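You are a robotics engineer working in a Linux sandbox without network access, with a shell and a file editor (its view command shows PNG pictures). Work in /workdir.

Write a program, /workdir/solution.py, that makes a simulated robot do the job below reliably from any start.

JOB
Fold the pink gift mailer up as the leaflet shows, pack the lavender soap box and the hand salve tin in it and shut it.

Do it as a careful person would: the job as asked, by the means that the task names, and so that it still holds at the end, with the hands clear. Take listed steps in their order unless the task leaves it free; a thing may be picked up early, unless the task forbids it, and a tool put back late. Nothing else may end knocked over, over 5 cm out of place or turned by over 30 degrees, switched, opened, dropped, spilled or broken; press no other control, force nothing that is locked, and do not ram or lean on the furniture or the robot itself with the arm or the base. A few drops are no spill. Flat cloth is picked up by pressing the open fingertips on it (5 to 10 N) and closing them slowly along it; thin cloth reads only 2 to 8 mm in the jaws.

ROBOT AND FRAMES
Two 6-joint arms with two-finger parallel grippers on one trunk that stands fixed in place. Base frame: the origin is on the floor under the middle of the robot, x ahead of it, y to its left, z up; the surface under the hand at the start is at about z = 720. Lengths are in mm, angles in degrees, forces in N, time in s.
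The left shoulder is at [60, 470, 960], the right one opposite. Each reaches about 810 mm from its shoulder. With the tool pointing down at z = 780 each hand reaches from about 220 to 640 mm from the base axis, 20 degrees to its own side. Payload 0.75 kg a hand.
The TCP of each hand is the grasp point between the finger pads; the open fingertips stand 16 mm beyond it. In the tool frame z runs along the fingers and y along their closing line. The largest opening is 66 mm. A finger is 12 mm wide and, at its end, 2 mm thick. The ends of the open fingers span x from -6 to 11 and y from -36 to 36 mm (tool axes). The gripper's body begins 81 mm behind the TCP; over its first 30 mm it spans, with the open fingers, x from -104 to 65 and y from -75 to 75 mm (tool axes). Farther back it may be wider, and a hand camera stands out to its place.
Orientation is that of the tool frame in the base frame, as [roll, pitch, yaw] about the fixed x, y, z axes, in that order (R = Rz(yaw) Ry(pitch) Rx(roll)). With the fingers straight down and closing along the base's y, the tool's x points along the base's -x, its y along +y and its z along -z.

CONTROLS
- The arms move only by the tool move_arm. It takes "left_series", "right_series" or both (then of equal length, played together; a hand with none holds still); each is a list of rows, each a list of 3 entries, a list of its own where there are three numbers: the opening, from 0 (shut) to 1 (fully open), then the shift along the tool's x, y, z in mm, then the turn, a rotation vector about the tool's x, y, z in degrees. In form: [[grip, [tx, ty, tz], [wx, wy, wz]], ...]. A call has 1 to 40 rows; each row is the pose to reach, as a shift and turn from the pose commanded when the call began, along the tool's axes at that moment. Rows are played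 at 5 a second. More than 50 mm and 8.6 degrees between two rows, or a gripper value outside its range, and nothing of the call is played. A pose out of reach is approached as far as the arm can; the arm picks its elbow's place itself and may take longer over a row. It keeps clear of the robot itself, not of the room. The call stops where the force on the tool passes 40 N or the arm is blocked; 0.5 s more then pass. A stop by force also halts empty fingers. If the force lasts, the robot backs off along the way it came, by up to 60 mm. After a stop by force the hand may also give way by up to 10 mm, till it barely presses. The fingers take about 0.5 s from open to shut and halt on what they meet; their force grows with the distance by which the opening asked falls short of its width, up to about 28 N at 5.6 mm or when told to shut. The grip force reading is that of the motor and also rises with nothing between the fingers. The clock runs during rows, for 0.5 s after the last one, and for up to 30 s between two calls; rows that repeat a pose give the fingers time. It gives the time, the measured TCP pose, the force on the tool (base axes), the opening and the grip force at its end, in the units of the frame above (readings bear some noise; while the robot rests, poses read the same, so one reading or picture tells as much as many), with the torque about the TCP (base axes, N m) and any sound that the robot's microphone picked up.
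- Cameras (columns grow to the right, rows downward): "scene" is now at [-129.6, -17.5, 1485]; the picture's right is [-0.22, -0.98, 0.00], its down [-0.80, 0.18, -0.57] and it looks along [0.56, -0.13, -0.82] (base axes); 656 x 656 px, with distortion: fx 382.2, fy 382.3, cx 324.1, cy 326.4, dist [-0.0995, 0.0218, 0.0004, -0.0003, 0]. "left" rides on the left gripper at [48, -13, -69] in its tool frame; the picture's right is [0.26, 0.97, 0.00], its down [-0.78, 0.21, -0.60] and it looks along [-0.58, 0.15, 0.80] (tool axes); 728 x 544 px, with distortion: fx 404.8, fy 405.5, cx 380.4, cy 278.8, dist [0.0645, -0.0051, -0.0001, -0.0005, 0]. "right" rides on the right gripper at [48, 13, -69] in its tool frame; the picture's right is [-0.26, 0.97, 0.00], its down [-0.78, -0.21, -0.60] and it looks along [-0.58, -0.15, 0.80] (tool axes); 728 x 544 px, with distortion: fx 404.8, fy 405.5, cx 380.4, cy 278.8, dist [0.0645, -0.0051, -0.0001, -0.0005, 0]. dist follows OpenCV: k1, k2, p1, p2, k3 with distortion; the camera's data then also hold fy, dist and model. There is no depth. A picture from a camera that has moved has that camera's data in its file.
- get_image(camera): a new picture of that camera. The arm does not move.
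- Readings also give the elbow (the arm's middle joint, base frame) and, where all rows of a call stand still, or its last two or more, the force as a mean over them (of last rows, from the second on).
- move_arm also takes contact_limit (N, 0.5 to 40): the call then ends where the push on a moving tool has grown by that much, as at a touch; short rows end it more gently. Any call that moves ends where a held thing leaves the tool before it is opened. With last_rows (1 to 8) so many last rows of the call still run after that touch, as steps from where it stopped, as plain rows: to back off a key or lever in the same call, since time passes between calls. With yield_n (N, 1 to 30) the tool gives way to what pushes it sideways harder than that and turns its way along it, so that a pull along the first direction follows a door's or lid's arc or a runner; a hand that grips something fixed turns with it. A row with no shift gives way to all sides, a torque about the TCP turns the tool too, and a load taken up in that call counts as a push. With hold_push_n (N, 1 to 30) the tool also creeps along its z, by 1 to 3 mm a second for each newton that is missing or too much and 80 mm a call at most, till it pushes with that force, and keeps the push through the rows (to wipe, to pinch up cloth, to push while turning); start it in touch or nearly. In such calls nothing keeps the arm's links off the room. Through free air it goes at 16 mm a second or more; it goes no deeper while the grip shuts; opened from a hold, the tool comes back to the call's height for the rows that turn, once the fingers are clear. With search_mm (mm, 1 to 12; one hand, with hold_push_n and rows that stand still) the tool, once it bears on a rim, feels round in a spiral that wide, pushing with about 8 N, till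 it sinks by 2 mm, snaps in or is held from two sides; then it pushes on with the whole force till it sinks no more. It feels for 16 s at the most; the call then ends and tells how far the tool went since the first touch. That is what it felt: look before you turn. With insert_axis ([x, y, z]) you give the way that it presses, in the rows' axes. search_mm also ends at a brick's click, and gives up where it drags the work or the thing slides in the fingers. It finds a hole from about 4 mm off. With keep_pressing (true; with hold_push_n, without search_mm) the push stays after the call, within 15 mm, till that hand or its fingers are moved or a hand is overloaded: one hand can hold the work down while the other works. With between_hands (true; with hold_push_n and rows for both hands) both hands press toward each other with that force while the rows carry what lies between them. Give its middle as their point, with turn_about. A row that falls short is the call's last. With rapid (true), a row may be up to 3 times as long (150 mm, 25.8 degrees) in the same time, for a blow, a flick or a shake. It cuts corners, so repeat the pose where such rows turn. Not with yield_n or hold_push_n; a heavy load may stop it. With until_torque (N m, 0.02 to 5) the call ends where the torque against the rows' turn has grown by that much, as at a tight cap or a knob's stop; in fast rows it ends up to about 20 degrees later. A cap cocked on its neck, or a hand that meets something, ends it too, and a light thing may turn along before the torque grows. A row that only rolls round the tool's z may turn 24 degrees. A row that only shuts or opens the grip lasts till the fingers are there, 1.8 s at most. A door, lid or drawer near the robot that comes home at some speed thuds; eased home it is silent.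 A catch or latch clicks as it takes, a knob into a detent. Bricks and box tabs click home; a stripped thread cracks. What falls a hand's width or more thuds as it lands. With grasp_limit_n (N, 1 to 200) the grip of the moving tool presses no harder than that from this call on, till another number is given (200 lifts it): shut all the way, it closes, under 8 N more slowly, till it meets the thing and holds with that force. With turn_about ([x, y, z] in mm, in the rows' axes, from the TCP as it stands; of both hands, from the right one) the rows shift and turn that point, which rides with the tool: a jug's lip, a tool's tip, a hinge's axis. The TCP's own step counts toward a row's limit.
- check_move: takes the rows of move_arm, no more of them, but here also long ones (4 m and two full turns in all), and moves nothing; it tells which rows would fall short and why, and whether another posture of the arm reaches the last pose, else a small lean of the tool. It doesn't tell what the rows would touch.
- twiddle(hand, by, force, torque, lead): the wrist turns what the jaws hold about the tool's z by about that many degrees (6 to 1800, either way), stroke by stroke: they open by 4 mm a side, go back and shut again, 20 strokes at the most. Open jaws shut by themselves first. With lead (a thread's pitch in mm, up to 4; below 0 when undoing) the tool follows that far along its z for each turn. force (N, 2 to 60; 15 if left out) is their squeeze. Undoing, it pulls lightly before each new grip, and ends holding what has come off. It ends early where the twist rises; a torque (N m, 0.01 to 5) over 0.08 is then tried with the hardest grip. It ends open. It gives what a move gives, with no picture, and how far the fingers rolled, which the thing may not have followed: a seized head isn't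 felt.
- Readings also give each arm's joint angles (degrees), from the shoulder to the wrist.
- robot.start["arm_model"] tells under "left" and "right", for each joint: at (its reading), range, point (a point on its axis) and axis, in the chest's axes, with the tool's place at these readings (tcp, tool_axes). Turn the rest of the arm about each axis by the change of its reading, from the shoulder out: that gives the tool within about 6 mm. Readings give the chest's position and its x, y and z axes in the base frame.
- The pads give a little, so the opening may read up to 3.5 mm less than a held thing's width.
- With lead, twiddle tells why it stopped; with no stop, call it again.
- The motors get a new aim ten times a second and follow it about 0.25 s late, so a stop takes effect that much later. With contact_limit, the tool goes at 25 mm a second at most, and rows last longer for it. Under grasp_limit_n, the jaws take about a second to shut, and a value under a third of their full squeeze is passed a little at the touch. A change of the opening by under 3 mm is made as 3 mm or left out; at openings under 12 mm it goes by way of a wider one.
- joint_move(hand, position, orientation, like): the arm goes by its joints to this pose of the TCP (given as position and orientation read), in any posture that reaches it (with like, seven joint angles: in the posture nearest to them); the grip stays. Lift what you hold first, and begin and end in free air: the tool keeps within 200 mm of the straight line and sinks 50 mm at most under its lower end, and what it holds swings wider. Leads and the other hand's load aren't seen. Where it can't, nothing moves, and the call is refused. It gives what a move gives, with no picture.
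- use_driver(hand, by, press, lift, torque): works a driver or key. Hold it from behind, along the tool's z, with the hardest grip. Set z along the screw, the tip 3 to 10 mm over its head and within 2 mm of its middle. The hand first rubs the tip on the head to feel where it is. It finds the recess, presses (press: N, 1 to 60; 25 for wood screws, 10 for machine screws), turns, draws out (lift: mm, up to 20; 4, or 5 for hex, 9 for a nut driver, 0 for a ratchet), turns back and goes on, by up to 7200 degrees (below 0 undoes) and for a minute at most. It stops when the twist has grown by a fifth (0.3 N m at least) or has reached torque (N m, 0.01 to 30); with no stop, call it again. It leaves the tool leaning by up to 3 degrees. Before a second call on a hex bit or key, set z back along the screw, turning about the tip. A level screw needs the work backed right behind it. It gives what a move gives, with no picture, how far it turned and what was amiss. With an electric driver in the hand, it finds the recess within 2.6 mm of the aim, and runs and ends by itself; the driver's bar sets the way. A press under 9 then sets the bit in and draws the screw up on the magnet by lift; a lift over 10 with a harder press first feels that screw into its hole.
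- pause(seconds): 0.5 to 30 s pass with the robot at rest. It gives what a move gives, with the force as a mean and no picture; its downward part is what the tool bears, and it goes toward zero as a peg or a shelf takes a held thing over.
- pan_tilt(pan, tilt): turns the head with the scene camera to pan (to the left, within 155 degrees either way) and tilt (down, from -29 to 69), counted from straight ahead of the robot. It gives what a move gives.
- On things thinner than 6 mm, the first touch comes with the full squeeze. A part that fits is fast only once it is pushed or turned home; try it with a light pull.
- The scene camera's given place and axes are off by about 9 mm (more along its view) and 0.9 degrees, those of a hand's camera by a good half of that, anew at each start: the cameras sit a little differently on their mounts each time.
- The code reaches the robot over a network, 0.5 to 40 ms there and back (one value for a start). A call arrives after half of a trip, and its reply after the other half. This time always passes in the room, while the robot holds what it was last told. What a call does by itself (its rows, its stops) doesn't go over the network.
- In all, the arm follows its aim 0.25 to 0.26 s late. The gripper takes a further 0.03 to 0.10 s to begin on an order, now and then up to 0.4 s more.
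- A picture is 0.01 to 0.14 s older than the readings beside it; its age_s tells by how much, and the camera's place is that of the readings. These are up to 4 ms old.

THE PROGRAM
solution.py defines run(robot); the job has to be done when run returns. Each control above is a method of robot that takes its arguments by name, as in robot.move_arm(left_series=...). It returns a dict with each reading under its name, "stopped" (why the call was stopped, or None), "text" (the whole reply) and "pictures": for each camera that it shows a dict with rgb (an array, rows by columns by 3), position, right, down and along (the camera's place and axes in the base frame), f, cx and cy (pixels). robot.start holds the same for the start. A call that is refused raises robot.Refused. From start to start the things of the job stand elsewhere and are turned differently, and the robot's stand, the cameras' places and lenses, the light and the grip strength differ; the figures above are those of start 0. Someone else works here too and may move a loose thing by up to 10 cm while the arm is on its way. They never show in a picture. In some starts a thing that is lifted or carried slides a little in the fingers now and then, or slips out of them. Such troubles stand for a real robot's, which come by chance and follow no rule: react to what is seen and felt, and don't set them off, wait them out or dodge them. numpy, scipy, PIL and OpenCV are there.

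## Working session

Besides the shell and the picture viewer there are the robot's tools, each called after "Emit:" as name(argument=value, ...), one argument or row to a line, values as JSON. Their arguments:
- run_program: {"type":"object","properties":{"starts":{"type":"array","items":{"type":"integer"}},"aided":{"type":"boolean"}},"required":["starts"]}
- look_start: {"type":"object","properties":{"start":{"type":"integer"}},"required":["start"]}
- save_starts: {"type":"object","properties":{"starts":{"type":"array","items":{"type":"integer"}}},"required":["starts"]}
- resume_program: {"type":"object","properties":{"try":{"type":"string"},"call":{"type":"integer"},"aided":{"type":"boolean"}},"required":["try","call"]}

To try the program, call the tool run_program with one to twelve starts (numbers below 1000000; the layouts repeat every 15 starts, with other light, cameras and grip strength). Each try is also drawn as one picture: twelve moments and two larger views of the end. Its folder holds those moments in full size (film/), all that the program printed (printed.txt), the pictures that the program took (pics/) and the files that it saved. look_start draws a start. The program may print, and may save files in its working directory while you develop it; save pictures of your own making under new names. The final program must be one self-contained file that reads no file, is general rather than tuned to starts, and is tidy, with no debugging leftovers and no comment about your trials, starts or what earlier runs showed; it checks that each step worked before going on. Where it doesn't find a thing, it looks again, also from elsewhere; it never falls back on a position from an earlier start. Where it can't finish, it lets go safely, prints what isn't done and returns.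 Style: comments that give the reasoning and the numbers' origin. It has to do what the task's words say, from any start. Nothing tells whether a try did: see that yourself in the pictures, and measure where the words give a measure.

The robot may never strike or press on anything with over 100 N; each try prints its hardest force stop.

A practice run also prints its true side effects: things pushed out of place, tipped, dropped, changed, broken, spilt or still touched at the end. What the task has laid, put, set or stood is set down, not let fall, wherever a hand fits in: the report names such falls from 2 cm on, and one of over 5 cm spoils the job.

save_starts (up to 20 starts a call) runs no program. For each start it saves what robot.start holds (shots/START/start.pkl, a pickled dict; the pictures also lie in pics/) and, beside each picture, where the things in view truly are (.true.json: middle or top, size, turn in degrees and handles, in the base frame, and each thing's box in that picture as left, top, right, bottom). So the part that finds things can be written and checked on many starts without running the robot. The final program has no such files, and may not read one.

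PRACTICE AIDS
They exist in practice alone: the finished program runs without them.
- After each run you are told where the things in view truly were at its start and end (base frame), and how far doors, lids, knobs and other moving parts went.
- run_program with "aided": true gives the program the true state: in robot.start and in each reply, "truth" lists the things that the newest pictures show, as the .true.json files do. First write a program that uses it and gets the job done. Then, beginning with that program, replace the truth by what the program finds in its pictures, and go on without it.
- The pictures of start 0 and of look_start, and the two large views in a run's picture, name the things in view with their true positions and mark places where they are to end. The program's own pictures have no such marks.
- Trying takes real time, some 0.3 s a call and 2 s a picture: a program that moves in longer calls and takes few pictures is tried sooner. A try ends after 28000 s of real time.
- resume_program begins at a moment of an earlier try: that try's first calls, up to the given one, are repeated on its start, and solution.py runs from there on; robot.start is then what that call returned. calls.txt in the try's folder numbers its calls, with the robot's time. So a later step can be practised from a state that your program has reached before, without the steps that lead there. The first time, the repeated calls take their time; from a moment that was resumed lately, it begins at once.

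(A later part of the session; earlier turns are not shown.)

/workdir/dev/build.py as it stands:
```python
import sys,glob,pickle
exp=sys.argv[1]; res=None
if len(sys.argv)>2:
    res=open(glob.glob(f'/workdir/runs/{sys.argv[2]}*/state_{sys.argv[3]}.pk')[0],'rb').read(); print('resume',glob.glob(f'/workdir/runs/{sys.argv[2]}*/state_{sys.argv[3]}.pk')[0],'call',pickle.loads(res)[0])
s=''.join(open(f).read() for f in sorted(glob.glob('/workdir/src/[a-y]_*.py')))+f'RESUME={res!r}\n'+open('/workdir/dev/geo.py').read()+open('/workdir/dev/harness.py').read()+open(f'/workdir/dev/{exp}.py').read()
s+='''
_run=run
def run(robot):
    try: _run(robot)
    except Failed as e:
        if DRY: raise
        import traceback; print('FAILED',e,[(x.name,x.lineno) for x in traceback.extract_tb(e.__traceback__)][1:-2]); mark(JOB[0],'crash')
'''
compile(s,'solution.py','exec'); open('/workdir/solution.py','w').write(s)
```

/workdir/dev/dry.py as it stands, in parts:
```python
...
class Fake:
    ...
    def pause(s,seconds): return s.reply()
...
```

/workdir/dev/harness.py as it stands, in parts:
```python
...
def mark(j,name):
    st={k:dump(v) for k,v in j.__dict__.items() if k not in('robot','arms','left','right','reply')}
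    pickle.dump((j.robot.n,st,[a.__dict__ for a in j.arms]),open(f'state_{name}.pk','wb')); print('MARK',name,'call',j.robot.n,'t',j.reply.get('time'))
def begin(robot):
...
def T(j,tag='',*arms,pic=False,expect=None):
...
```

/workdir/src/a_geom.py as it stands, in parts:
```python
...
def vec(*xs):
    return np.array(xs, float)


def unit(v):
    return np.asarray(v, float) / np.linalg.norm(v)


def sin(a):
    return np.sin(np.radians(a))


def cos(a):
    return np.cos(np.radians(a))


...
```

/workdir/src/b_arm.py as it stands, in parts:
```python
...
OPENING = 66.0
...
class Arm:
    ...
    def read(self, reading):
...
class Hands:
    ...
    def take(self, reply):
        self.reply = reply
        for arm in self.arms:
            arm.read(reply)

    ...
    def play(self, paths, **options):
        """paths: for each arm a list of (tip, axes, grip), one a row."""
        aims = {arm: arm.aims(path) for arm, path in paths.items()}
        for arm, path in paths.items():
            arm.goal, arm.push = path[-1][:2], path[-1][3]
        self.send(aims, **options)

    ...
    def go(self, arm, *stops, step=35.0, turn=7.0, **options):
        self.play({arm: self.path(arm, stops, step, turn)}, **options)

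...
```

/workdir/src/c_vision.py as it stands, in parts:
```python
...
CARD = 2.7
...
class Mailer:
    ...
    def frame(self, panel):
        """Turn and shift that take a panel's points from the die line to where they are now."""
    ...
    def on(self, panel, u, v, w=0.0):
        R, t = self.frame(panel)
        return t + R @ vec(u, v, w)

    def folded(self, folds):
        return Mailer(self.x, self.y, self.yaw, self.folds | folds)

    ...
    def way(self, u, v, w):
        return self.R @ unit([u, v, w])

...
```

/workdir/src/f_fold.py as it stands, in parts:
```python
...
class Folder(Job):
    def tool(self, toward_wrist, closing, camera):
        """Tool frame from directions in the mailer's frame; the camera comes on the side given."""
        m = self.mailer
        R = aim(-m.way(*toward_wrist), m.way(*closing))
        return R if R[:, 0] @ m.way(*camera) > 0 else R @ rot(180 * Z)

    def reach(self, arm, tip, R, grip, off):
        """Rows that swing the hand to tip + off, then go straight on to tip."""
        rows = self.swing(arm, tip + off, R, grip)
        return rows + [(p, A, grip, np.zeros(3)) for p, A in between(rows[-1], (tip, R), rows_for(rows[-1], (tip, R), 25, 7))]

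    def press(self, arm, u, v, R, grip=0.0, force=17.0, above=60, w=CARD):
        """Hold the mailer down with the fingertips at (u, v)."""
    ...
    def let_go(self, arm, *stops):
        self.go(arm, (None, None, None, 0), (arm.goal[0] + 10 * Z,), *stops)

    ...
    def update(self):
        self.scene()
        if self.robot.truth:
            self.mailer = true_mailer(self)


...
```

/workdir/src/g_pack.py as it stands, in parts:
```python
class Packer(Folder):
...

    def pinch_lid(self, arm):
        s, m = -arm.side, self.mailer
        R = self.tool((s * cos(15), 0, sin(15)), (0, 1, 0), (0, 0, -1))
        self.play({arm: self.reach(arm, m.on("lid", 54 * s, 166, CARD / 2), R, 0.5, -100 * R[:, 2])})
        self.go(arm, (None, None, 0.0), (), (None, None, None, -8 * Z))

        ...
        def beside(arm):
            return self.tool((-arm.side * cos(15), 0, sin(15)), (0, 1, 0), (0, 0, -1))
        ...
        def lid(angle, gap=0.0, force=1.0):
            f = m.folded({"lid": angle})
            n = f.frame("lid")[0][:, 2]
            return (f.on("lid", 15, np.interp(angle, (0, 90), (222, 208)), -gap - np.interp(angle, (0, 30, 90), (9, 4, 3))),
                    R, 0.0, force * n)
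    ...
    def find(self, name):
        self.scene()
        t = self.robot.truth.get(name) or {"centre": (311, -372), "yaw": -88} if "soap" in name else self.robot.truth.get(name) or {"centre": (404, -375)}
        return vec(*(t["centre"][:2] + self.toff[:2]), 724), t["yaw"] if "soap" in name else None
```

```bash
cd /workdir && cat runs/056_start5/printed.txt; sed -n '/def shut/,/def find/p' runs/056_start5/solution.py; echo; cat runs/057_start5/printed.txt; echo; cat runs/055_start5/printed.txt
```

```text
{'tuck': 92.2, 'left wing': 84.1, 'right wing': 103.5, 'lid': -0.4}
{'tuck': 92.2, 'left wing': 84.1, 'right wing': 103.5, 'lid': -0.4}
[254] behind: F=90 B=90 lid=-1 tuck=88 rO=90 rT=93 rI=87 lO=90 lT=92 lI=87 rW=103 lW=84 | off [-4.6 4.1] 2.4 | r miss [-0 -2 -7] F [-0 -0 1] w 64 f+/lid:-3 f+/tuck:-3
[255] lid 30: B=91 lid=4 | off [ -6.5 -33.1] -1.0 | r miss [-1 -3 -5] F [-3 4 -1] w 53 f+/lid:0 f+/tuck:1 f-/tuck:-3
[256] lid 48: lid=0 tuck=94 | off [ -7. -46.7] -0.5 | r miss [-3 5 8] F [-3 4 5] w 47 f+/lid:-3 f+/tuck:-3 f-/tuck:-5
[257] lid 62: tuck=96 | off [ -8.6 -47.7] -1.0 | r miss [-5 14 21] F [ 2 1 16] w 46 f+/lid:-3 f+/tuck:-3 f-/tuck:-6
[258] lid 74: lid=2 tuck=103 | off [ -8.4 -47.7] -1.0 | r miss [-5 20 27] F [ 1 2 24] w 45 f+/lid:-4 rail/lid:-2 f+/tuck:-4 f-/tuck:-6 rail/tuck:0 f-/right wing:-1
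[259] lid 88: B=90 lid=24 tuck=114 | off [ -8.6 -46.7] -1.0 tilt 11 z 732.0 | r miss [-7 30 43] F [ 8 -0 31] w 58 rail/lid:-4 f-/tuck:-10 rail/tuck:-2 rail/right wing:0
MARK lid88 call 259 t 569.2
[260] press 4: lid=30 tuck=109 | off [ -7.8 -46.9] 0.1 tilt 15 z 737.0 | r miss [-7 31 44] F [ 6 1 29] w 58 rail/lid:-4 f-/tuck:-12 rail/tuck:-1 rail/right wing:1
[261] press 8: | off [ -7.8 -46.9] 0.1 tilt 15 z 737.0 | r miss [-7 31 44] F [ 7 -0 32] w 59 rail/lid:-4 f-/tuck:-12 rail/tuck:-1 rail/right wing:1
[262] free: lid=9 tuck=98 | off [ -3.5 -70. ] -0.0 | r miss [-2 -1 -2] F [ 0 1 -2] w 56 f+/lid:1 f-/tuck:-4
{'tuck': 92.3, 'left wing': 84.6, 'right wing': 96.4, 'lid': 9.4}
{'tuck': 92.3, 'left wing': 84.6, 'right wing': 96.4, 'lid': 9.4}
MARK shut call 267 t 574.7
    def shut(self):
        arm, m = self.right, self.mailer
        def at(angle, gap=0.0, opening=None, force=1.0):
            """The back fingertip on the lid, the front one keeping the tuck in."""
            f = m.folded({"lid": angle, "tuck": 112})
            A = f.frame("lid")[0]
            R = self.tool((0.55, -0.12, 0.83), (0, 0.99, 0.14), (-1, 0, 0))
            ahead = R[:, 1] * np.sign(R[:, 1] @ m.way(0, -1, 0))
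            back = f.on("lid", 0, 200, -gap - 3 * sin(angle))
            B, t = f.frame("tuck")
            if opening is None:
                opening = min(OPENING, (f.on("tuck", 0, 240) - back) @ B[:, 2] / (ahead @ B[:, 2])) if angle > 25 else OPENING
            return back + ahead * opening / 2, R, opening / OPENING, force * A[:, 2]
        self.play({arm: self.reach(arm, *at(0, 12)[:3], 55 * Z)})
        T(self, "behind", arm, expect={"lid": 0}, pic=True)
        for stage in ((10, 20, 30), (40, 48), (55, 62), (68, 74)):
            self.go(arm, *[at(a) for a in stage], step=6)
            T(self, f"lid {stage[-1]}", arm, expect={"lid": stage[-1], "tuck": 112}, pic=True)
        self.go(arm, at(80, 0, 56), at(88, 0, 56), step=6)
        T(self, "lid 88", arm, expect={"lid": 88, "tuck": 90}, pic=True)
        mark(self, "lid88")
        for f in (4, 8):
            self.go(arm, at(90, 0, 56, f), ())
            T(self, f"press {f}", arm, expect={"lid": 90, "tuck": 90})
        self.let_go(arm, (arm.goal[0] + 60 * Z,))
        T(self, "free", arm)

    def find(self, name):

[223] pinched: F=90 B=90 rO=90 rT=93 rI=86 lO=90 lT=93 lI=87 rW=1 | off [ 0.6 -0.6] 0.1 | l miss [ 0 -0 -1] F [-0 -1 9] w 2 f+/lid:0 f-/lid:-1 f-/left wing:0
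[225] tuck 45: B=91 lid=5 tuck=35 lW=-2 | off [1. 2.] -2.3 | r miss [ 4 7 -5] F [-3 8 2] w 57 f-/tuck:-0
[226] tuck 90: lid=6 tuck=82 lW=-3 | off [1.2 2. ] -2.3 | r miss [-1 3 2] F [0 1 7] w 64 f-/tuck:1
[227] tuck 150: lid=-1 tuck=153 lW=2 | off [1.8 2. ] -1.0 | r miss [-2 2 -1] F [ 1 -5 4] w 34
[229] tuck squeezed: B=90 tuck=172 lW=-0 | off [2.6 3.2] 0.4 | r miss [-3 0 -3] F [ 4 -3 4] w 7 f+/lid:-1 f-/tuck:-1
[232] tuck left: tuck=104 | off [0. 0.] 0.0 | r miss [-2 1 -6] F [-2 4 -1] w 65
MARK tuck call 232 t 521.5
[234] right wing 45: rW=50 lW=2 | off [-2.2 -4. ] -2.5 | r miss [-3 -3 -4] F [ 1 5 -2] w 57
[235] right wing 90: rW=98 | off [-2.2 -4. ] -2.5 | r miss [-7 -3 -4] F [ 4 -3 2] w 65 f+/right wing:0
[236] right wing 150: rW=153 lW=1 | off [-0.4 -1.2] -0.4 | r miss [ 2 5 -4] F [ 3 -3 2] w 34 f+/right wing:0
[238] right wing squeezed: rW=172 | off [-0.2 -0.2] 0.3 | r miss [ 0 -0 -4] F [ 5 -6 4] w 7 f-/lid:-0 f+/right wing:-1
[242] left wing 45: lW=58 | off [-0.4 0. ] 0.5 | l miss [ 2 -1 0] F [ 1 5 -2] w 58
[243] left wing 90: lW=95 | off [-0.4 0. ] 0.5 | l miss [ 3 -2 1] F [-3 -4 3] w 64 f-/left wing:0
[244] left wing 150: lW=149 | off [-0.8 1.2] -0.3 | l miss [-2 6 0] F [-4 -4 1] w 34 f-/left wing:-0
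[246] left wing squeezed: lW=172 | off [-1. 1.8] -0.3 | l miss [-2 3 0] F [-4 -4 3] w 7 f+/lid:1 f-/left wing:-1
[251] flaps: rW=104 lW=103 | off [0. 0.] 0.0 | r miss [-1 0 -4] F [-1 3 -2] w 64 | l miss [-1 -1 1] F [ 1 2 -3] w 64
MARK flaps call 251 t 566.8
   press left h -0.5 slant -0.3 -> -0.5 F [-0.1 -0.4 12.1]
[256] behind: | off [0. 0.] 0.0 | r miss [-2 -2 -6] F [-0 1 1] w 0 | l miss [ 0 2 -0] F [ 0 -0 11] w 0 f+/left outer:1 f-/left outer:1 f+/left top:-0 f-/left top:-0
[257] lid 30: B=91 lid=27 | off [ 1. -1.8] -1.1 | r miss [-2 0 -2] F [-4 5 1] w 0 f-/lid:-1 f-/tuck:-1 | l miss [ 1 2 -0] F [ 0 -1 11] w 0 f+/left outer:1 f-/left outer:1 f+/left top:-0 f-/left top:-0
[258] lid 48: lid=45 | off [ 1. -1.8] -1.1 | r miss [-2 -0 -1] F [-3 4 2] w 0 f+/lid:1 f-/lid:-0 | l miss [ 1 2 -0] F [ 0 0 11] w 0 f+/left outer:1 f-/left outer:1 f+/left top:-0 f-/left top:-0
[259] lid 62: lid=60 | off [ 1. -1.8] -1.1 | r miss [-0 1 -3] F [1 1 5] w 0 f+/lid:1 f-/lid:0 | l miss [ 1 2 -0] F [ 1 -1 12] w 0 f+/left outer:1 f-/left outer:1 f+/left top:-0 f-/left top:-0
[260] lid 74: F=89 tuck=102 | off [ 1. -1.8] -1.1 | r miss [-3 9 13] F [ 2 1 14] w 0 f-/lid:-0 | l miss [ 1 2 -0] F [ 0 -1 10] w 0 f+/left outer:1 f-/left outer:1 f+/left top:-0 f-/left top:-0
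[262] lid 88: F=88 tuck=101 | off [ 0.7 -3. ] -1.3 | r miss [-5 20 27] F [ 0 4 17] w 0 f+/lid:0 f-/lid:-0
MARK lid88 call 262 t 598.6
[263] press 4: | off [ 0.7 -3. ] -1.3 | r miss [-6 22 29] F [-0 6 20] w 0 f+/lid:1 f-/lid:-1
[264] press 8: | off [ 0.7 -3. ] -1.3 | r miss [-5 23 29] F [-0 7 22] w 0 f+/lid:1 f-/lid:-1
[265] free: F=89 lid=35 | off [ 2.3 -41.3] -5.2 | r miss [-2 -0 -2] F [ 0 0 -2] w 0
{'tuck': 101.1, 'left wing': 102.6, 'right wing': 103.2, 'lid': 35.3}
{'tuck': 101.1, 'left wing': 102.6, 'right wing': 103.2, 'lid': 35.3}
MARK shut call 270 t 603.6

[-0.5 -1.3 -0.3]
[205] at: F=90 B=89 rO=90 rT=93 rI=86 lO=90 lT=93 lI=87 rW=1 | off [ 0.1 -0. ] -0.1 | r miss [-2 -1 -3] F [ 0 -0 1] w 65
[206] gripped: | off [ 0.1 -0. ] -0.1 | r miss [-2 -1 -4] F [ 0 -1 1] w 50
[207] over: | off [ 0.1 -0. ] -0.1 | r miss [-3 -2 -7] F [ 7 -4 -1] w 50
[209] down: | off [-1.3 1. ] -0.1 | r miss [-4 -1 0] F [ 3 -3 8] w 50 f-/floor:1 f+/front:-0 f-/front:-0 d405/lid:-0 f+/left top:1 f+/left inner:1
[211] packed: | off [-0.5 0.8] -0.4 | r miss [-2 -0 -6] F [-3 2 -1] w 57
{'name': 'lavender soap box', 'centre': [397.0, 49.0, 732.0], 'size': [75.0, 50.0, 19.0], 'yaw': 1.0, 'tilt': 0, 'foot_top_z': [723.0, 742.0], 'n': 212}
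[214] at: | off [0. 0.] 0.0 | r miss [-0 -3 -3] F [ 0 -2 3] w 66
[215] gripped: | off [0. 0.] 0.0 | r miss [-0 -1 -4] F [-0 -1 2] w 48
[216] over: | off [0. 0.] 0.0 | r miss [-0 -3 -6] F [ 4 -3 1] w 48
[218] down: | off [-0.6 -0. ] -0.1 | r miss [-2 0 0] F [ 5 -4 9] w 48 f+/floor:0 f-/floor:-0 d405/lid:-2 f-/right top:0 f-/right inner:0
[220] packed: | off [-1.8 1. ] -0.1 | r miss [-2 2 -6] F [-2 2 -2] w 55
{'name': 'lavender soap box', 'centre': [400.0, 58.0, 732.0], 'size': [75.0, 50.0, 19.0], 'yaw': -2.0, 'tilt': 0, 'foot_top_z': [723.0, 742.0], 'n': 221} {'name': 'hand salve tin', 'centre': [398.0, -7.0, 731.0], 'size': [49.0, 49.0, 17.0], 'yaw': -2.0, 'tilt': 0, 'foot_top_z': [723.0, 740.0], 'n': 221}
MARK packed call 221 t 465.9
[223] pinched: lW=1 | off [0.4 0. ] 0.0 | l miss [ 0 0 -1] F [-1 -2 9] w 2 f+/lid:-0 f-/lid:-1 f+/left wing:1 f-/left wing:1
[225] tuck 45: B=91 lid=6 tuck=29 lW=-2 | off [1. 1.2] -2.6 | r miss [ 7 11 -6] F [-4 10 0] w 57 f-/tuck:-0
[226] tuck 90: tuck=56 | off [1. 1.2] -2.6 | r miss [ 5 14 11] F [ 3 3 11] w 64 f-/tuck:0
[227] tuck 150: lid=-1 tuck=151 lW=-0 | off [2.2 0.4] -1.1 | r miss [-5 -0 -0] F [ 3 -5 3] w 34 f-/tuck:1 d405/right wing:0
[228] tuck squeezed: tuck=172 lW=-2 | off [3.2 1.4] 0.0 | r miss [-4 -3 -1] F [ 7 -6 5] w 7 f+/lid:-0 f-/tuck:-1 d405/right wing:1
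[231] tuck left: tuck=92 | off [0. 0.] 0.0 | r miss [-2 1 -6] F [-2 4 -1] w 64
MARK tuck call 231 t 492.8
[233] right wing 45: rW=42 lW=1 | off [-2. -3.4] -2.3 | r miss [ 2 3 -3] F [-0 5 -2] w 57 f+/right wing:0
[234] right wing 90: rW=94 | off [-2. -3.4] -2.3 | r miss [-3 1 -4] F [ 4 -3 3] w 64 f+/right wing:0
[235] right wing 150: rW=149 lW=-0 | off [-0.6 -1. ] -0.5 | r miss [ 2 3 -5] F [ 4 -4 2] w 35 f+/right wing:1
[236] right wing squeezed: B=90 rW=172 | off [-0.8 -0.2] -0.2 | r miss [ 0 -0 -5] F [ 7 -6 4] w 7 f-/lid:-0 f+/right wing:-0
[240] left wing 45: lW=51 | off [-1. -1.] 0.8 | l miss [-3 3 1] F [-0 6 -2] w 58
[241] left wing 90: lW=92 | off [-1. -1.] 0.8 | l miss [-1 2 1] F [-4 -3 2] w 64 f-/left wing:0
[242] left wing 150: lW=147 | off [-2. 1.6] -0.8 | l miss [-2 4 -0] F [-4 -4 2] w 34
[243] left wing squeezed: lW=172 | off [-2. 1.] -0.4 | l miss [-3 3 -0] F [-6 -5 4] w 7 f+/lid:1 f-/left wing:-1
[248] flaps: rW=104 lW=84 | off [0. 0.] 0.0 | r miss [-0 0 -4] F [-2 2 -3] w 64 | l miss [-1 -1 0] F [ 0 3 -2] w 64
MARK flaps call 248 t 528.5
```

View /workdir/runs/058_start5/film.png

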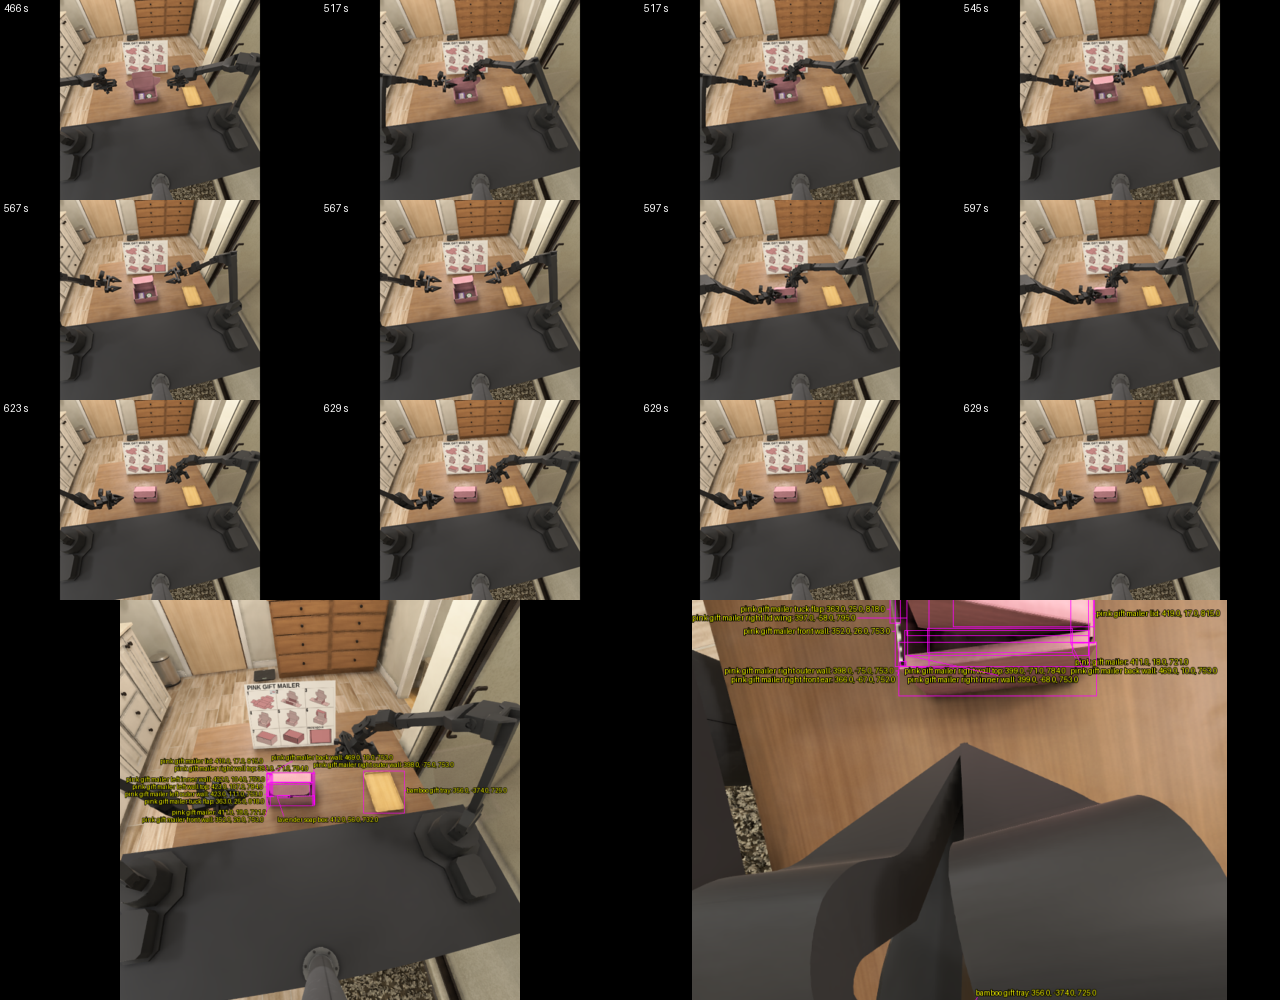

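```bash
cd /workdir && cp src/g_pack.py dev/g_pack_old.txt && python3 - <<'EOF'
s=open('src/g_pack.py').read()
a=s.index('    def pinch_lid'); b=s.index('    def find(self')
new='''    def beside(self, arm, lean=15):
        return self.tool((-arm.side * cos(lean), 0, sin(lean)), (0, 1, 0), (0, 0, -1))

    def pinch(self, arm, panel, u, v, lean=15):
        R = self.beside(arm, lean)
        self.play({arm: self.reach(arm, self.mailer.on(panel, -arm.side * u, v, CARD / 2), R, 0.5, -90 * R[:, 2])})
        self.go(arm, (None, None, 0.0), (), (None, None, None, -8 * Z))

    def unpinch(self, arm):
        self.go(arm, (None, None, None, 0), (None, None, 0.5), (arm.goal[0] - 110 * arm.goal[1][:, 2],))

    def fold_wing(self, arm):
        """Fold a wing of the held lid right over with one finger, and squeeze it against the other."""
        s, m, R = -arm.side, self.mailer, self.beside(arm)
        panel = arm.name + " wing"
        A, t = m.frame("lid")
        hinge, o, n = t + A @ vec(81.7 * s, 190, CARD / 2), s * A[:, 0], A[:, 2]
        off = m.way(s, 0, 0.2) * 60
        def at(along, ahead, opening, force=2.0):
            normal = unit(n * along - o * ahead)
            return hinge + along * o + (ahead - opening / 2) * n, R, opening / OPENING, force * normal
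        self.play({arm: self.reach(arm, *at(36, -22, 10)[:3], off)})
        self.go(arm, *[at(*k) for k in ((36, 0, 25), (36, 18, 42), (32, 37, 58), (18, 46, 64), (2, 48, 64), (-20, 43, 56), (-35, 26, 34))],
                (hinge - 36 * o + n * CARD / 2, None, 0.0, 0), (), step=10)
        T(self, f"{panel} squeezed", arm, expect={panel: 178})
        self.go(arm, at(-33, 30, 45, 0), at(-15, 47, 64, 0), at(10, 48, 64, 0), at(30, 45, 64, 0), step=12)
        self.go(arm, (arm.goal[0] + off,))
        self.mailer = m.folded({panel: 86})
        T(self, f"{panel} free", arm, expect={panel: 86})

    def hold_rim(self):
        self.press(self.left, -88, -35, self.tool((-sin(55), 0, cos(55)), (0, 1, 0), (1, 0, 1)), force=10, w=65.8)

    def fold_flaps(self):
        right, left = self.right, self.left
        self.pinch(left, "lid", 54, 166)
        T(self, "pinched", left)
        self.fold_wing(right)
        self.pinch(right, "tuck", 60, 277, 25)
        T(self, "pinched", right)
        self.unpinch(left)
        self.fold_wing(left)
        self.update()
        mark(self, "wings")
        self.hold_rim()
        m = self.mailer
        A, t = m.frame("tuck")
        spot, R = A.T @ (right.goal[0] - t), A.T @ right.goal[1]
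        def at(angle):
            A, t = m.folded({"tuck": angle}).frame("tuck")
            return t + A @ spot, A @ R, None, 0
        self.go(right, *[at(a) for a in range(0, 101, 10)], turn=5)
        T(self, "tuck 100", right, left, expect={"tuck": 100}, pic=True)
        self.take(self.robot.pause(seconds=6))
        self.go(right, *[at(a) for a in range(90, 59, -10)])
        self.unpinch(right)
        self.mailer = m.folded({"tuck": 60})
        self.update()
        T(self, "flaps", right, left, expect={"tuck": 60}, pic=True)

    def shut(self):
        arm, other, m = self.right, self.left, self.mailer
        R = self.tool((0.5, -0.1, 0.86), (0, 0.99, 0.115), (-1, 0, 0))
        ahead = R[:, 1] * np.sign(R[:, 1] @ m.way(0, -1, 0))
        def push(angle, gap=0.0, force=1.0, v=216):
            """The back fingertip on the lid."""
            f = m.folded({"lid": angle})
            back = f.on("lid", 0, v, -gap - 2 * cos(angle) - 3 * sin(angle))
            return back + ahead * OPENING / 2, R, 1.0, force * f.frame("lid")[0][:, 2]
        def pinch(angle, fold, force=2.0):
            """The front fingertip on the tuck, the back one just behind the lid."""
            f = m.folded({"lid": angle, "tuck": fold})
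            (A, t), n = f.frame("lid"), f.frame("tuck")[0][:, 2]
            front = f.on("tuck", 0, 270, -3 * abs(n[2]))
            opening = min(OPENING, (front - f.on("lid", 0, 200, -5)) @ A[:, 2] / (ahead @ A[:, 2]))
            return front - ahead * opening / 2, R, opening / OPENING, force * n
        self.play({arm: self.reach(arm, *push(0, 14)[:3], 75 * Z)})
        T(self, "behind", arm, pic=True)
        self.go(arm, *[push(a) for a in (0, 10, 20, 30, 40, 48)], step=6)
        T(self, "lid 48", arm, other, expect={"lid": 48}, pic=True)
        mark(self, "lid48")
        self.go(arm, *[pinch(48, a) for a in (60, 75, 90)], step=5)
        T(self, "tuck 90", arm, other, expect={"lid": 48, "tuck": 90}, pic=True)
        self.go(arm, *[pinch(48, a) for a in (105, 120)], step=5)
        T(self, "tuck 120", arm, other, expect={"lid": 48, "tuck": 120}, pic=True)
        self.go(arm, pinch(54, 120), pinch(60, 120), pinch(64, 117), pinch(68, 113), step=5)
        T(self, "in", arm, other, expect={"lid": 68, "tuck": 113}, pic=True)
        self.go(arm, push(70, v=195), push(78, v=205), push(88, v=215), step=6)
        T(self, "lid 88", arm, expect={"lid": 88, "tuck": 90}, pic=True)
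        mark(self, "lid88")
        self.go(arm, push(90, 0, 4, 215), ())
        T(self, "press", arm, expect={"lid": 90, "tuck": 90})
        self.take(self.robot.pause(seconds=10))
        self.let_go(arm, (arm.goal[0] + 60 * Z,))
        self.let_go(other, (other.goal[0] + m.way(-1, 0, 1) * 100,))
        T(self, "free", arm)

'''
open('src/g_pack.py','w').write(s[:a]+new+s[b:])
EOF
cat > dev/e27.py <<'EOF'
def run(robot):
    j=begin(robot)
    j.fold_flaps(); mark(j,'flaps')
    j.shut(); j.go(j.right,(j.right.goal[0]+vec(0,-150,40),))
    for k in range(2):
        j.robot.pause(seconds=5); j.update(); print({k:j.mailer.folds[k] for k in('tuck','left wing','right wing','lid')})
    mark(j,'shut')
EOF
python3 dev/build.py e27 055 packed && python3 dev/dry.py
```

```text
resume /workdir/runs/055_start5/state_packed.pk call 221
[223] pinched: | l q [ 26 47 94 96 63 -141] f+/lid:-1 f-/lid:-1 f+/left wing:-0 f-/left wing:-0
[225] right wing squeezed: | r q [ 31 46 89 100 57 -135] f+/lid:-0 f-/lid:-3 f+/right wing:-1 f-/right wing:-1
[227] right wing free: | r q [ 17 37 106 92 67 -143]
[229] pinched: | r q [ 31 32 88 78 52 -110] f+/tuck:-1 f-/tuck:-1
[232] left wing squeezed: | l q [ 27 44 94 96 62 -138] f+/lid:-3 f-/lid:-0 f+/left wing:-1 f-/left wing:-1
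[234] left wing free: | l q [ 11 36 108 86 72 -144]
MARK wings call 235 t 40.1
   press left h 0.0 slant 0.0 -> 0.0 F [0. 0. 0.]
FAILED the right hand cannot reach [441. -39. 930.] [('run', 1237), ('run', 1229), ('fold_flaps', 1052), ('go', 290)]
near [  36.8   24.9  107.1  110.6   38.1 -173.4] solve [  36.4   24.7  108.6  116.7   39.3 -179.4]
```

```bash
cd /workdir && python3 - <<'EOF'
s=open('src/g_pack.py').read()
s=s.replace('''    def beside(self, arm, lean=15):
        return self.tool((-arm.side * cos(lean), 0, sin(lean)), (0, 1, 0), (0, 0, -1))

    def pinch(self, arm, panel, u, v, lean=15):
        R = self.beside(arm, lean)
''','''    def beside(self, arm, lean=15, camera=-1):
        return self.tool((-arm.side * cos(lean), 0, sin(lean)), (0, 1, 0), (0, 0, camera))

    def pinch(self, arm, panel, u, v, R):
''')
s=s.replace('self.pinch(left, "lid", 54, 166)','self.pinch(left, "lid", 54, 166, self.beside(left))')
s=s.replace('''        self.pinch(right, "tuck", 60, 277, 25)''','''        self.go(right, (self.mailer.at(190, 30, 220),))
        self.pinch(right, "tuck", 60, 277, self.beside(right, 25, 1))''')
open('src/g_pack.py','w').write(s)
EOF
python3 dev/build.py e27 055 packed && python3 dev/dry.py
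```

```text
resume /workdir/runs/055_start5/state_packed.pk call 221
[223] pinched: | l q [ 26 47 94 96 63 -141] f+/lid:-1 f-/lid:-1 f+/left wing:-0 f-/left wing:-0
[225] right wing squeezed: | r q [ 31 46 89 100 57 -135] f+/lid:-0 f-/lid:-3 f+/right wing:-1 f-/right wing:-1
[227] right wing free: | r q [ 17 37 106 92 67 -143]
[230] pinched: | r q [31 32 88 78 52 69] f+/tuck:-1 f-/tuck:-1
[233] left wing squeezed: | l q [ 27 44 94 96 62 -138] f+/lid:-3 f-/lid:-0 f+/left wing:-1 f-/left wing:-1
[235] left wing free: | l q [ 11 36 108 86 72 -144]
MARK wings call 236 t 45.99999999999999
   press left h 0.0 slant 0.0 -> 0.0 F [0. 0. 0.]
[240] tuck 100: | r q [ 41 40 115 152 71 -90] f+/tuck:-1 f-/tuck:-1 f-/right wing:-1 | l q [ 32 34 117 93 45 35] f+/left outer:1 f-/left outer:1 f+/left top:0 f-/left top:0
[244] flaps: | r q [ 29 13 134 128 53 -38] | l q [ 32 34 117 93 45 35] f+/left outer:1 f-/left outer:1 f+/left top:0 f-/left top:0
MARK flaps call 244 t 65.2
[245] behind: | r q [ 47 42 65 19 48 123]
[246] lid 48: | r q [ 54 33 86 20 34 125] f-/tuck:-3 | l q [ 32 34 117 93 45 35] f+/left outer:1 f-/left outer:1 f+/left top:0 f-/left top:0 f+/left wing:-1 f-/left wing:-2
MARK lid48 call 246 t 75.2
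[247] tuck 90: | r q [ 53 35 83 21 35 124] f-/tuck:1 | l q [ 32 34 117 93 45 35] f+/left outer:1 f-/left outer:1 f+/left top:0 f-/left top:0 f+/left wing:-1 f-/left wing:-2
[248] tuck 120: | r q [ 51 38 81 22 35 122] f-/tuck:0 | l q [ 32 34 117 93 45 35] f+/left outer:1 f-/left outer:1 f+/left top:0 f-/left top:0 f+/left wing:-1 f-/left wing:-2
[249] in: | r q [ 52 41 83 25 31 119] f+/lid:-1 f-/tuck:-0 | l q [ 32 34 117 93 45 35] f+/left outer:1 f-/left outer:1 f+/left top:0 f-/left top:0 f+/left wing:-1 f-/left wing:0
[250] lid 88: | r q [ 57 37 92 26 24 121] f+/lid:1
MARK lid88 call 250 t 84.4
[251] press: | r q [ 57 38 92 26 24 120] f+/lid:1
[254] free: | r q [ 57 31 91 20 31 128]
{'tuck': 60, 'left wing': 86, 'right wing': 86, 'lid': -0.2}
{'tuck': 60, 'left wing': 86, 'right wing': 86, 'lid': -0.2}
MARK shut call 259 t 89.80000000000001
dry ok, time 90
```

```bash
cd /workdir && python3 - <<'EOF'
s=open('src/g_pack.py').read()
a=s.index('        R = self.tool((0.5, -0.1, 0.86)'); b=s.index('        T(self, "behind"')
s=s[:a]+'''        def held(angle):
            tilt, lean = min(angle - 48, 7), np.interp(angle, (0, 48), (60, 35))
            R = self.tool((sin(lean), -cos(lean) * sin(tilt), cos(lean) * cos(tilt)), (0, cos(tilt), sin(tilt)), (-1, 0, 0))
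            return R, m.way(0, -cos(tilt), -sin(tilt))
        def push(angle, gap=0.0, force=1.0, v=220):
            """The back fingertip on the lid."""
            R, ahead = held(angle)
            A, t = m.folded({"lid": angle}).frame("lid")
            back = t + A @ vec(0, v, -gap - 6 * abs(A[:, 2] @ R[:, 0]))
            return back + ahead * OPENING / 2, R, 1.0, force * A[:, 2]
        def pinch(angle, fold, force=2.0):
            """The front fingertip on the tuck, the back one just behind the lid."""
            R, ahead = held(angle)
            f = m.folded({"lid": angle, "tuck": fold})
            A, n = f.frame("lid")[0], f.frame("tuck")[0][:, 2]
            front = f.on("tuck", 0, 270, -6 * abs(n @ R[:, 0]))
            opening = min(OPENING, (front - f.on("lid", 0, 200, -5)) @ A[:, 2] / (ahead @ A[:, 2]))
            return front - ahead * opening / 2, R, opening / OPENING, force * n
        self.play({arm: self.reach(arm, *push(0, 8)[:3], m.way(0.3, 0.5, 0.8) * 70)})
'''+s[b:]
s=s.replace('self.press(self.left, -88, -35,','self.press(self.left, -87, -53,')
s=s.replace('''        self.unpinch(right)
''','''        self.unpinch(right)
        self.go(right, (m.at(200, 20, 240),))
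''')
open('src/g_pack.py','w').write(s)
EOF
python3 dev/build.py e27 055 packed && python3 dev/dry.py
```

```text
resume /workdir/runs/055_start5/state_packed.pk call 221
[223] pinched: | l q [ 26 47 94 96 63 -141] f+/lid:-1 f-/lid:-1 f+/left wing:-0 f-/left wing:-0
[225] right wing squeezed: | r q [ 31 46 89 100 57 -135] f+/lid:-0 f-/lid:-3 f+/right wing:-1 f-/right wing:-1
[227] right wing free: | r q [ 17 37 106 92 67 -143]
[230] pinched: | r q [31 32 88 78 52 69] f+/tuck:-1 f-/tuck:-1
[233] left wing squeezed: | l q [ 27 44 94 96 62 -138] f+/lid:-3 f-/lid:-0 f+/left wing:-1 f-/left wing:-1
[235] left wing free: | l q [ 11 36 108 86 72 -144]
MARK wings call 236 t 45.99999999999999
   press left h 0.0 slant -0.0 -> 0.0 F [0. 0. 0.]
[240] tuck 100: | r q [ 41 40 115 152 71 -90] f+/tuck:-1 f-/tuck:-1 f-/right wing:-1 | l q [ 33 33 121 97 45 32] f+/left top:1 f-/left top:1
[245] flaps: | r q [ 19 12 131 115 55 -29] | l q [ 33 33 121 97 45 32] f+/left top:1 f-/left top:1
MARK flaps call 245 t 66.10000000000001
[246] behind: | r q [ 33 56 54 72 74 125]
[247] lid 48: | r q [ 51 33 87 34 37 115] f+/lid:0 | l q [ 33 33 121 97 45 32] f+/left top:1 f-/left top:1
MARK lid48 call 247 t 76.70000000000002
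[248] tuck 90: | r q [ 49 37 83 35 38 113] f-/tuck:1 | l q [ 33 33 121 97 45 32] f+/left top:1 f-/left top:1
[249] tuck 120: | r q [ 48 40 80 35 39 112] f-/tuck:0 | l q [ 33 33 121 97 45 32] f+/left top:1 f-/left top:1
[250] in: | r q [ 51 40 87 37 27 106] f+/lid:-1 f-/tuck:0 | l q [ 33 33 121 97 45 32] f+/left top:1 f-/left top:1
[251] lid 88: | r q [ 56 37 96 43 20 103]
MARK lid88 call 251 t 85.90000000000002
[252] press: | r q [ 56 37 96 44 19 102]
[255] free: | r q [ 56 30 95 31 26 116]
{'tuck': 60, 'left wing': 86, 'right wing': 86, 'lid': -0.2}
{'tuck': 60, 'left wing': 86, 'right wing': 86, 'lid': -0.2}
MARK shut call 260 t 91.30000000000003
dry ok, time 91
```

Emit:
resume_program(
  try="runs/055_start5",
  call=221,
  aided=true,
)

```text
start 5: the program ran to its end; ended at 589 s after 39 calls; force stops 0; side effects: none; picture: runs/059_start5/film.png
truly, at the start (base frame, mm): pink gift mailer middle [302.0, -43.0, 721.0], turned -125.0 degrees; lavender soap box middle [311.0, -372.0, 733.0], turned -88.0 degrees; pink gift mailer inside top [306.0, -45.0, 723.0], turned -125.0 degrees; hand salve tin middle [404.0, -375.0, 732.0], turned -92.0 degrees; pink gift mailer left outer wall middle [374.0, 59.0, 721.0], turned to -0.0 degrees (shut 90.0, open 0.0); pink gift mailer back wall middle [376.0, -95.0, 721.0], turned to -0.0 degrees (shut 90.0, open 0.0); pink gift mailer left back ear middle [442.0, 1.0, 721.0], turned to 0.0 degrees (shut 90.0, open 0.0); pink gift mailer left wall top middle [394.0, 88.0, 721.0], turned to 0.0 degrees (shut 90.0, open 0.0); pink gift mailer front wall middle [229.0, 9.0, 721.0], turned to 0.0 degrees (shut 90.0, open 0.0); pink gift mailer left front ear middle [296.0, 103.0, 721.0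], turned to -0.0 degrees (shut 90.0, open 0.0); pink gift mailer left inner wall middle [414.0, 116.0, 721.0], turned to 0.0 degrees (shut 90.0, open 0.0); pink gift mailer left lid wing middle [510.0, -61.0, 721.0], turned to 0.0 degrees (shut 90.0, open 0.0); pink gift mailer lid middle [449.0, -146.0, 721.0], turned to -0.0 degrees (shut 90.0, open 0.0); pink gift mailer right outer wall middle [230.0, -145.0, 721.0], turned to -0.0 degrees (shut 90.0, open 0.0); pink gift mailer right back ear middle [308.0, -189.0, 721.0], turned to 0.0 degrees (shut 90.0, open 0.0); outer shower door middle [168.0, -645.0, 944.0], slid to 0.0 (shut 0.0, open 580.0)
truly, at the end (base frame, mm): pink gift mailer middle [379.0, 12.0, 721.0], turned -103.0 degrees; lavender soap box middle [379.0, 48.0, 732.0], turned -16.0 degrees; pink gift mailer inside top [382.0, 11.0, 723.0], turned -103.0 degrees; hand salve tin middle [358.0, -16.0, 731.0], turned -17.0 degrees; pink gift mailer right lid wing middle [363.0, -69.0, 815.0], turned to 88.5 degrees (shut 90.0, open 0.0); pink gift mailer left lid wing middle [400.0, 91.0, 815.0], turned to 90.9 degrees (shut 90.0, open 0.0); pink gift mailer right wall top middle [358.0, -76.0, 784.0], turned to 92.7 degrees (shut 90.0, open 0.0); pink gift mailer left wall top middle [399.0, 100.0, 784.0], turned to 93.4 degrees (shut 90.0, open 0.0); pink gift mailer right outer wall middle [357.0, -79.0, 753.0], turned to 89.6 degrees (shut 90.0, open 0.0); pink gift mailer left outer wall middle [400.0, 103.0, 753.0], turned to 89.6 degrees (shut 90.0, open 0.0); pink gift mailer right inner wall middle [359.0, -72.0, 753.0], turned to 86.7 degrees (shut 90.0, open 0.0); pink gift mailer left inner wall middle [398.0, 96.0, 753.0], turned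 to 85.9 degrees (shut 90.0, open 0.0); pink gift mailer tuck flap middle [338.0, 21.0, 863.0], turned to 71.2 degrees (shut 90.0, open 0.0); pink gift mailer lid middle [399.0, 7.0, 829.0], turned to 38.2 degrees (shut 90.0, open 0.0); pink gift mailer front wall middle [321.0, 25.0, 753.0], turned to 90.3 degrees (shut 90.0, open 0.0); pink gift mailer back wall middle [435.0, -1.0, 753.0], turned to 91.2 degrees (shut 90.0, open 0.0)
truly, parts that move: pink gift mailer left outer wall turns from 90 (shut) to 0 (open) degrees: -0 at the start, -0 to 89.6 on the way, 89.6 at the end; pink gift mailer back wall turns from 90 (shut) to 0 (open) degrees: -0 at the start, -0 to 91.2 on the way, 91.2 at the end; pink gift mailer left back ear turns from 90 (shut) to 0 (open) degrees: 0 at the start, 0 to 0 on the way, 0 at the end; pink gift mailer left wall top turns from 90 (shut) to 0 (open) degrees: 0 at the start, 0 to 93.4 on the way, 93.4 at the end; pink gift mailer front wall turns from 90 (shut) to 0 (open) degrees: 0 at the start, 0 to 90.4 on the way, 90.3 at the end; pink gift mailer left front ear turns from 90 (shut) to 0 (open) degrees: -0 at the start, -0 to -0 on the way, -0 at the end; pink gift mailer left inner wall turns from 90 (shut) to 0 (open) degrees: 0 at the start, 0 to 86.8 on the way, 85.9 at the end; pink gift mailer left lid wing turns from 90 (shut) to 0 (open) degrees: 0 at the start, 0 to 172 on the way, 90.9 at the end

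[225] right wing squeezed: rW=172 lW=1 | off [-0.6 1.2] -0.2 | r miss [ 0 -0 -4] F [ 6 -6 5] w 7 f-/lid:0 f+/right wing:-1
[227] right wing free: rW=88 | off [-0.4 1.2] -0.1 | r miss [-3 0 -5] F [-2 2 -3] w 64
[230] pinched: | off [-0.2 1.2] -0.1 | r miss [-4 0 -4] F [-0 1 11] w 2 f+/tuck:-0 f-/tuck:-0
[233] left wing squeezed: lW=172 | off [0.8 2.4] -0.5 | l miss [-4 2 0] F [-5 -5 4] w 6 f+/lid:-0 f+/left wing:0 f-/left wing:-1
[235] left wing free: tuck=1 lW=91 | off [0.6 2.4] -0.5 | l miss [-1 -0 1] F [-0 4 -2] w 64
MARK wings call 236 t 513.5
   press left h -0.4 slant -0.1 -> -0.5 F [-1.5  0.6 12. ]
[240] tuck 100: lid=4 tuck=96 | off [-1.4 2.8] 1.5 | r miss [-4 -1 2] F [ 4 -3 5] w 2 f+/tuck:-0 f-/tuck:-1 f-/right wing:0 | l miss [ 0 1 -0] F [ 1 0 11] w 0 f+/left outer:1 f-/left outer:1 f+/left top:0 f-/left top:0
[245] flaps: lid=1 tuck=56 | off [0. 0.] 0.0 | r miss [-1 2 -4] F [-0 -1 -1] w 33 | l miss [ 1 1 -0] F [ 0 -0 12] w 0 f+/left top:1 f-/left top:1
MARK flaps call 245 t 539.4
[246] behind: | off [0. 0.] 0.0 | r miss [-1 -2 -6] F [-3 6 -2] w 66 f-/tuck:0
[247] lid 48: B=91 lid=46 tuck=61 | off [ 1.6 -3. ] -1.8 | r miss [-2 -0 -2] F [-4 5 -1] w 66 f+/lid:-0 f-/tuck:1 | l miss [ 2 1 -0] F [ 0 -0 12] w 0 f+/left top:0 f-/left top:1 f+/left inner:1 f-/left inner:1
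MARK lid48 call 247 t 550.8
[248] tuck 90: tuck=104 | off [ 3.3 -5.8] -3.3 | r miss [-1 2 -3] F [ 5 -5 3] w 60 f-/tuck:0 | l miss [ 2 1 -0] F [ 1 -0 12] w 0 f+/left outer:1 f-/left outer:1 f+/left top:0 f-/left top:0
[249] tuck 120: lid=41 tuck=127 | off [ 2.9 -5. ] -3.0 | r miss [-3 3 -1] F [ 4 -5 3] w 54 f+/lid:1 f-/tuck:-0 | l miss [ 2 1 -0] F [-0 0 12] w 0 f+/left top:0 f-/left top:0 f+/left inner:1 f-/left inner:1
[250] in: B=88 lid=45 tuck=124 | off [ 2.5 -3.8] -2.2 | r miss [-1 15 13] F [ 5 -4 15] w 66 f+/lid:1 rail/lid:-6 f-/tuck:-0 rail/tuck:-3 rail/right wing:-2 | l miss [ 2 1 -0] F [-1 0 11] w 0 f+/left outer:1 f-/left outer:1 f+/left top:0 f-/left top:0
[251] lid 88: B=91 lid=64 tuck=122 | off [ 8.6 -25.1] -11.0 | r miss [ 6 30 12] F [ 5 4 14] w 66 f+/lid:-1 f-/lid:-3 f-/tuck:-3
MARK lid88 call 251 t 561.3
[252] press: | off [ 8.6 -25.1] -11.0 | r miss [ 6 30 15] F [ 9 2 17] w 66 f+/lid:-1 f-/lid:-3 f-/tuck:-3
[255] free: lid=45 tuck=79 | off [ 10.3 -32.3] -14.2 | r miss [-3 0 -2] F [ 1 2 -2] w 66 f+/lid:1 f-/tuck:1
{'tuck': 71.2, 'left wing': 90.9, 'right wing': 88.5, 'lid': 38.2}
{'tuck': 71.2, 'left wing': 90.9, 'right wing': 88.5, 'lid': 38.2}
MARK shut call 260 t 577.7
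```

```bash
cd /workdir && python3 - <<'EOF'
s=open('src/g_pack.py').read()
a=s.index('    def shut(self)'); b=s.index('    def find(self')
s=s[:a]+'''    def shut(self):
        arm, other, m = self.right, self.left, self.mailer
        def held(tilt):
            lean = np.interp(tilt, (-48, 0, 20), (60, 20, 0))
            R = self.tool((sin(lean), -cos(lean) * sin(tilt), cos(lean) * cos(tilt)), (0, cos(tilt), sin(tilt)), (-1, 0, 0))
            return R, m.way(0, -cos(tilt), -sin(tilt))
        def push(angle, tilt, v=220, opening=OPENING, gap=0.0, force=1.0):
            """The back fingertip on the lid."""
            R, ahead = held(tilt)
            A, t = m.folded({"lid": angle}).frame("lid")
            back = t + A @ vec(0, v, -gap - 6 * abs(A[:, 2] @ R[:, 0]))
            return back + ahead * opening / 2, R, opening / OPENING, force * A[:, 2]
        def pinch(angle, fold, force=1.0):
            """The ridge between lid and tuck in the middle between the fingertips."""
            R, ahead = held(angle + fold / 2 - 90)
            f = m.folded({"lid": angle, "tuck": fold})
            back, front = f.on("lid", 0, 204.6), f.on("tuck", 0, 268.6)
            return (back + front) / 2, R, np.linalg.norm(front - back) / OPENING, -force * R[:, 2] * -1
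        self.play({arm: self.reach(arm, *push(0, -48, gap=8)[:3], m.way(0.3, 0.5, 0.8) * 70)})
        T(self, "behind", arm, pic=True)
        self.go(arm, *[push(a, a - 50) for a in (0, 10, 20, 30, 40, 48)], step=6)
        T(self, "lid 48", arm, other, expect={"lid": 48}, pic=True)
        mark(self, "lid48")
        self.go(arm, *[pinch(48, a) for a in (60, 70, 80, 90)], step=5)
        T(self, "tuck 90", arm, other, expect={"lid": 48, "tuck": 90}, pic=True)
        self.go(arm, *[pinch(48, a) for a in (97, 104, 111, 118)], step=5)
        T(self, "tuck 118", arm, other, expect={"lid": 48, "tuck": 118}, pic=True)
        self.go(arm, pinch(54, 118), pinch(60, 118), step=5)
        T(self, "lid 60", arm, other, expect={"lid": 60, "tuck": 118}, pic=True)
        self.go(arm, pinch(65, 116), pinch(70, 112), step=5)
        T(self, "in", arm, other, expect={"lid": 70, "tuck": 112}, pic=True)
        self.go(arm, push(71, 25, 204.6, 42), push(72, 15, 204.6, 52), push(74, 10, 204.6), push(80, 10, 204.6), push(88, 10, 204.6), step=6)
        T(self, "lid 88", arm, expect={"lid": 88, "tuck": 90}, pic=True)
        mark(self, "lid88")
        self.go(arm, push(90, 10, 204.6, force=4), ())
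        T(self, "press", arm, expect={"lid": 90, "tuck": 90})
        self.take(self.robot.pause(seconds=10))
        self.let_go(arm, (arm.goal[0] + 60 * Z,))
        self.let_go(other, (other.goal[0] + m.way(-1, 0, 1) * 100,))
        T(self, "free", arm)

'''+s[b:]
s=s.replace('''self.press(self.left, -87, -53, self.tool((-sin(55), 0, cos(55)), (0, 1, 0), (1, 0, 1)), force=10, w=65.8)''',
'''self.press(self.left, -94.5, -18, self.tool((-sin(35), 0, cos(35)), (0, 1, 0), (1, 0, 1)), 1.0, 15, w=65.8 - 6 * sin(35))''')
open('src/g_pack.py','w').write(s)
EOF
cat > dev/e28.py <<'EOF'
def run(robot):
    j=begin(robot)
    j.let_go(j.left,(j.left.goal[0]+vec(0,60,60),)); j.update(); j.hold_rim(); j.update()
    j.shut(); j.go(j.right,(j.right.goal[0]+vec(0,-150,40),))
    for k in range(2):
        j.robot.pause(seconds=5); j.update(); print({k:j.mailer.folds[k] for k in('tuck','left wing','right wing','lid')})
    mark(j,'shut')
EOF
python3 dev/build.py e28 059 flaps && python3 dev/dry.py
```

```text
resume /workdir/runs/059_start5/state_flaps.pk call 245
   press left h 0.0 slant 0.0 -> -0.0 F [0. 0. 0.]
[252] behind: | r q [ 33 58 50 72 76 127]
[253] lid 48: | r q [ 53 39 71 16 54 133] f+/lid:1 | l q [ 36 31 108 55 33 77] f+/left outer:0 f-/left outer:0 f+/left top:0 f-/left top:0
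MARK lid48 call 253 t 16.6
[254] tuck 90: | r q [ 54 43 66 8 56 137] f+/lid:0 f-/tuck:-0 | l q [ 36 31 108 55 33 77] f+/left outer:0 f-/left outer:0 f+/left top:0 f-/left top:0
[255] tuck 118: | r q [ 61 47 59 -16 63 154] f+/lid:0 f-/tuck:-0 | l q [ 36 31 108 55 33 77] f+/left outer:0 f-/left outer:0 f+/left top:0 f-/left top:0
[256] lid 60: | r q [ 67 47 66 -33 58 169] f+/lid:0 f-/tuck:-0 | l q [ 36 31 108 55 33 77] f+/left outer:0 f-/left outer:0 f+/left top:0 f-/left top:0
FAILED the right hand cannot reach [380.  21. 810.] [('run', 1242), ('run', 1235), ('shut', 1091), ('go', 290)]
near [ 67.4  46.6  67.9 -36.   56.3 171.6] solve [ 67.4  46.3  69.9 -37.3  55.6 176. ]
```

```bash
cd /workdir && sed -i 's/np.interp(tilt, (-48, 0, 20), (60, 20, 0))/np.interp(tilt, (-48, 0, 20), (60, 25, 14))/' src/g_pack.py && python3 dev/build.py e28 059 flaps && python3 dev/dry.py
```

```text
resume /workdir/runs/059_start5/state_flaps.pk call 245
   press left h 0.0 slant 0.0 -> -0.0 F [0. 0. 0.]
[252] behind: | r q [ 33 58 50 72 76 127]
[253] lid 48: | r q [ 52 37 76 22 49 127] f+/lid:1 | l q [ 36 31 108 55 33 77] f+/left outer:0 f-/left outer:0 f+/left top:0 f-/left top:0
MARK lid48 call 253 t 16.6
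[254] tuck 90: | r q [ 53 40 73 14 47 131] f+/lid:-0 f-/tuck:-0 | l q [ 36 31 108 55 33 77] f+/left outer:0 f-/left outer:0 f+/left top:0 f-/left top:0
[255] tuck 118: | r q [ 58 39 75 -9 43 148] f+/lid:0 f-/tuck:-0 | l q [ 36 31 108 55 33 77] f+/left outer:0 f-/left outer:0 f+/left top:0 f-/left top:0
[256] lid 60: | r q [ 64 39 83 -33 35 169] f+/lid:0 f-/tuck:-0 | l q [ 36 31 108 55 33 77] f+/left outer:0 f-/left outer:0 f+/left top:0 f-/left top:0
FAILED the right hand cannot reach [382.  21. 814.] [('run', 1242), ('run', 1235), ('shut', 1091), ('go', 290)]
near [ 63.7  38.7  82.8 -33.2  35.1 169.5] solve [ 63.7  38.6  84.5 -36.4  34.4 175.4]
```

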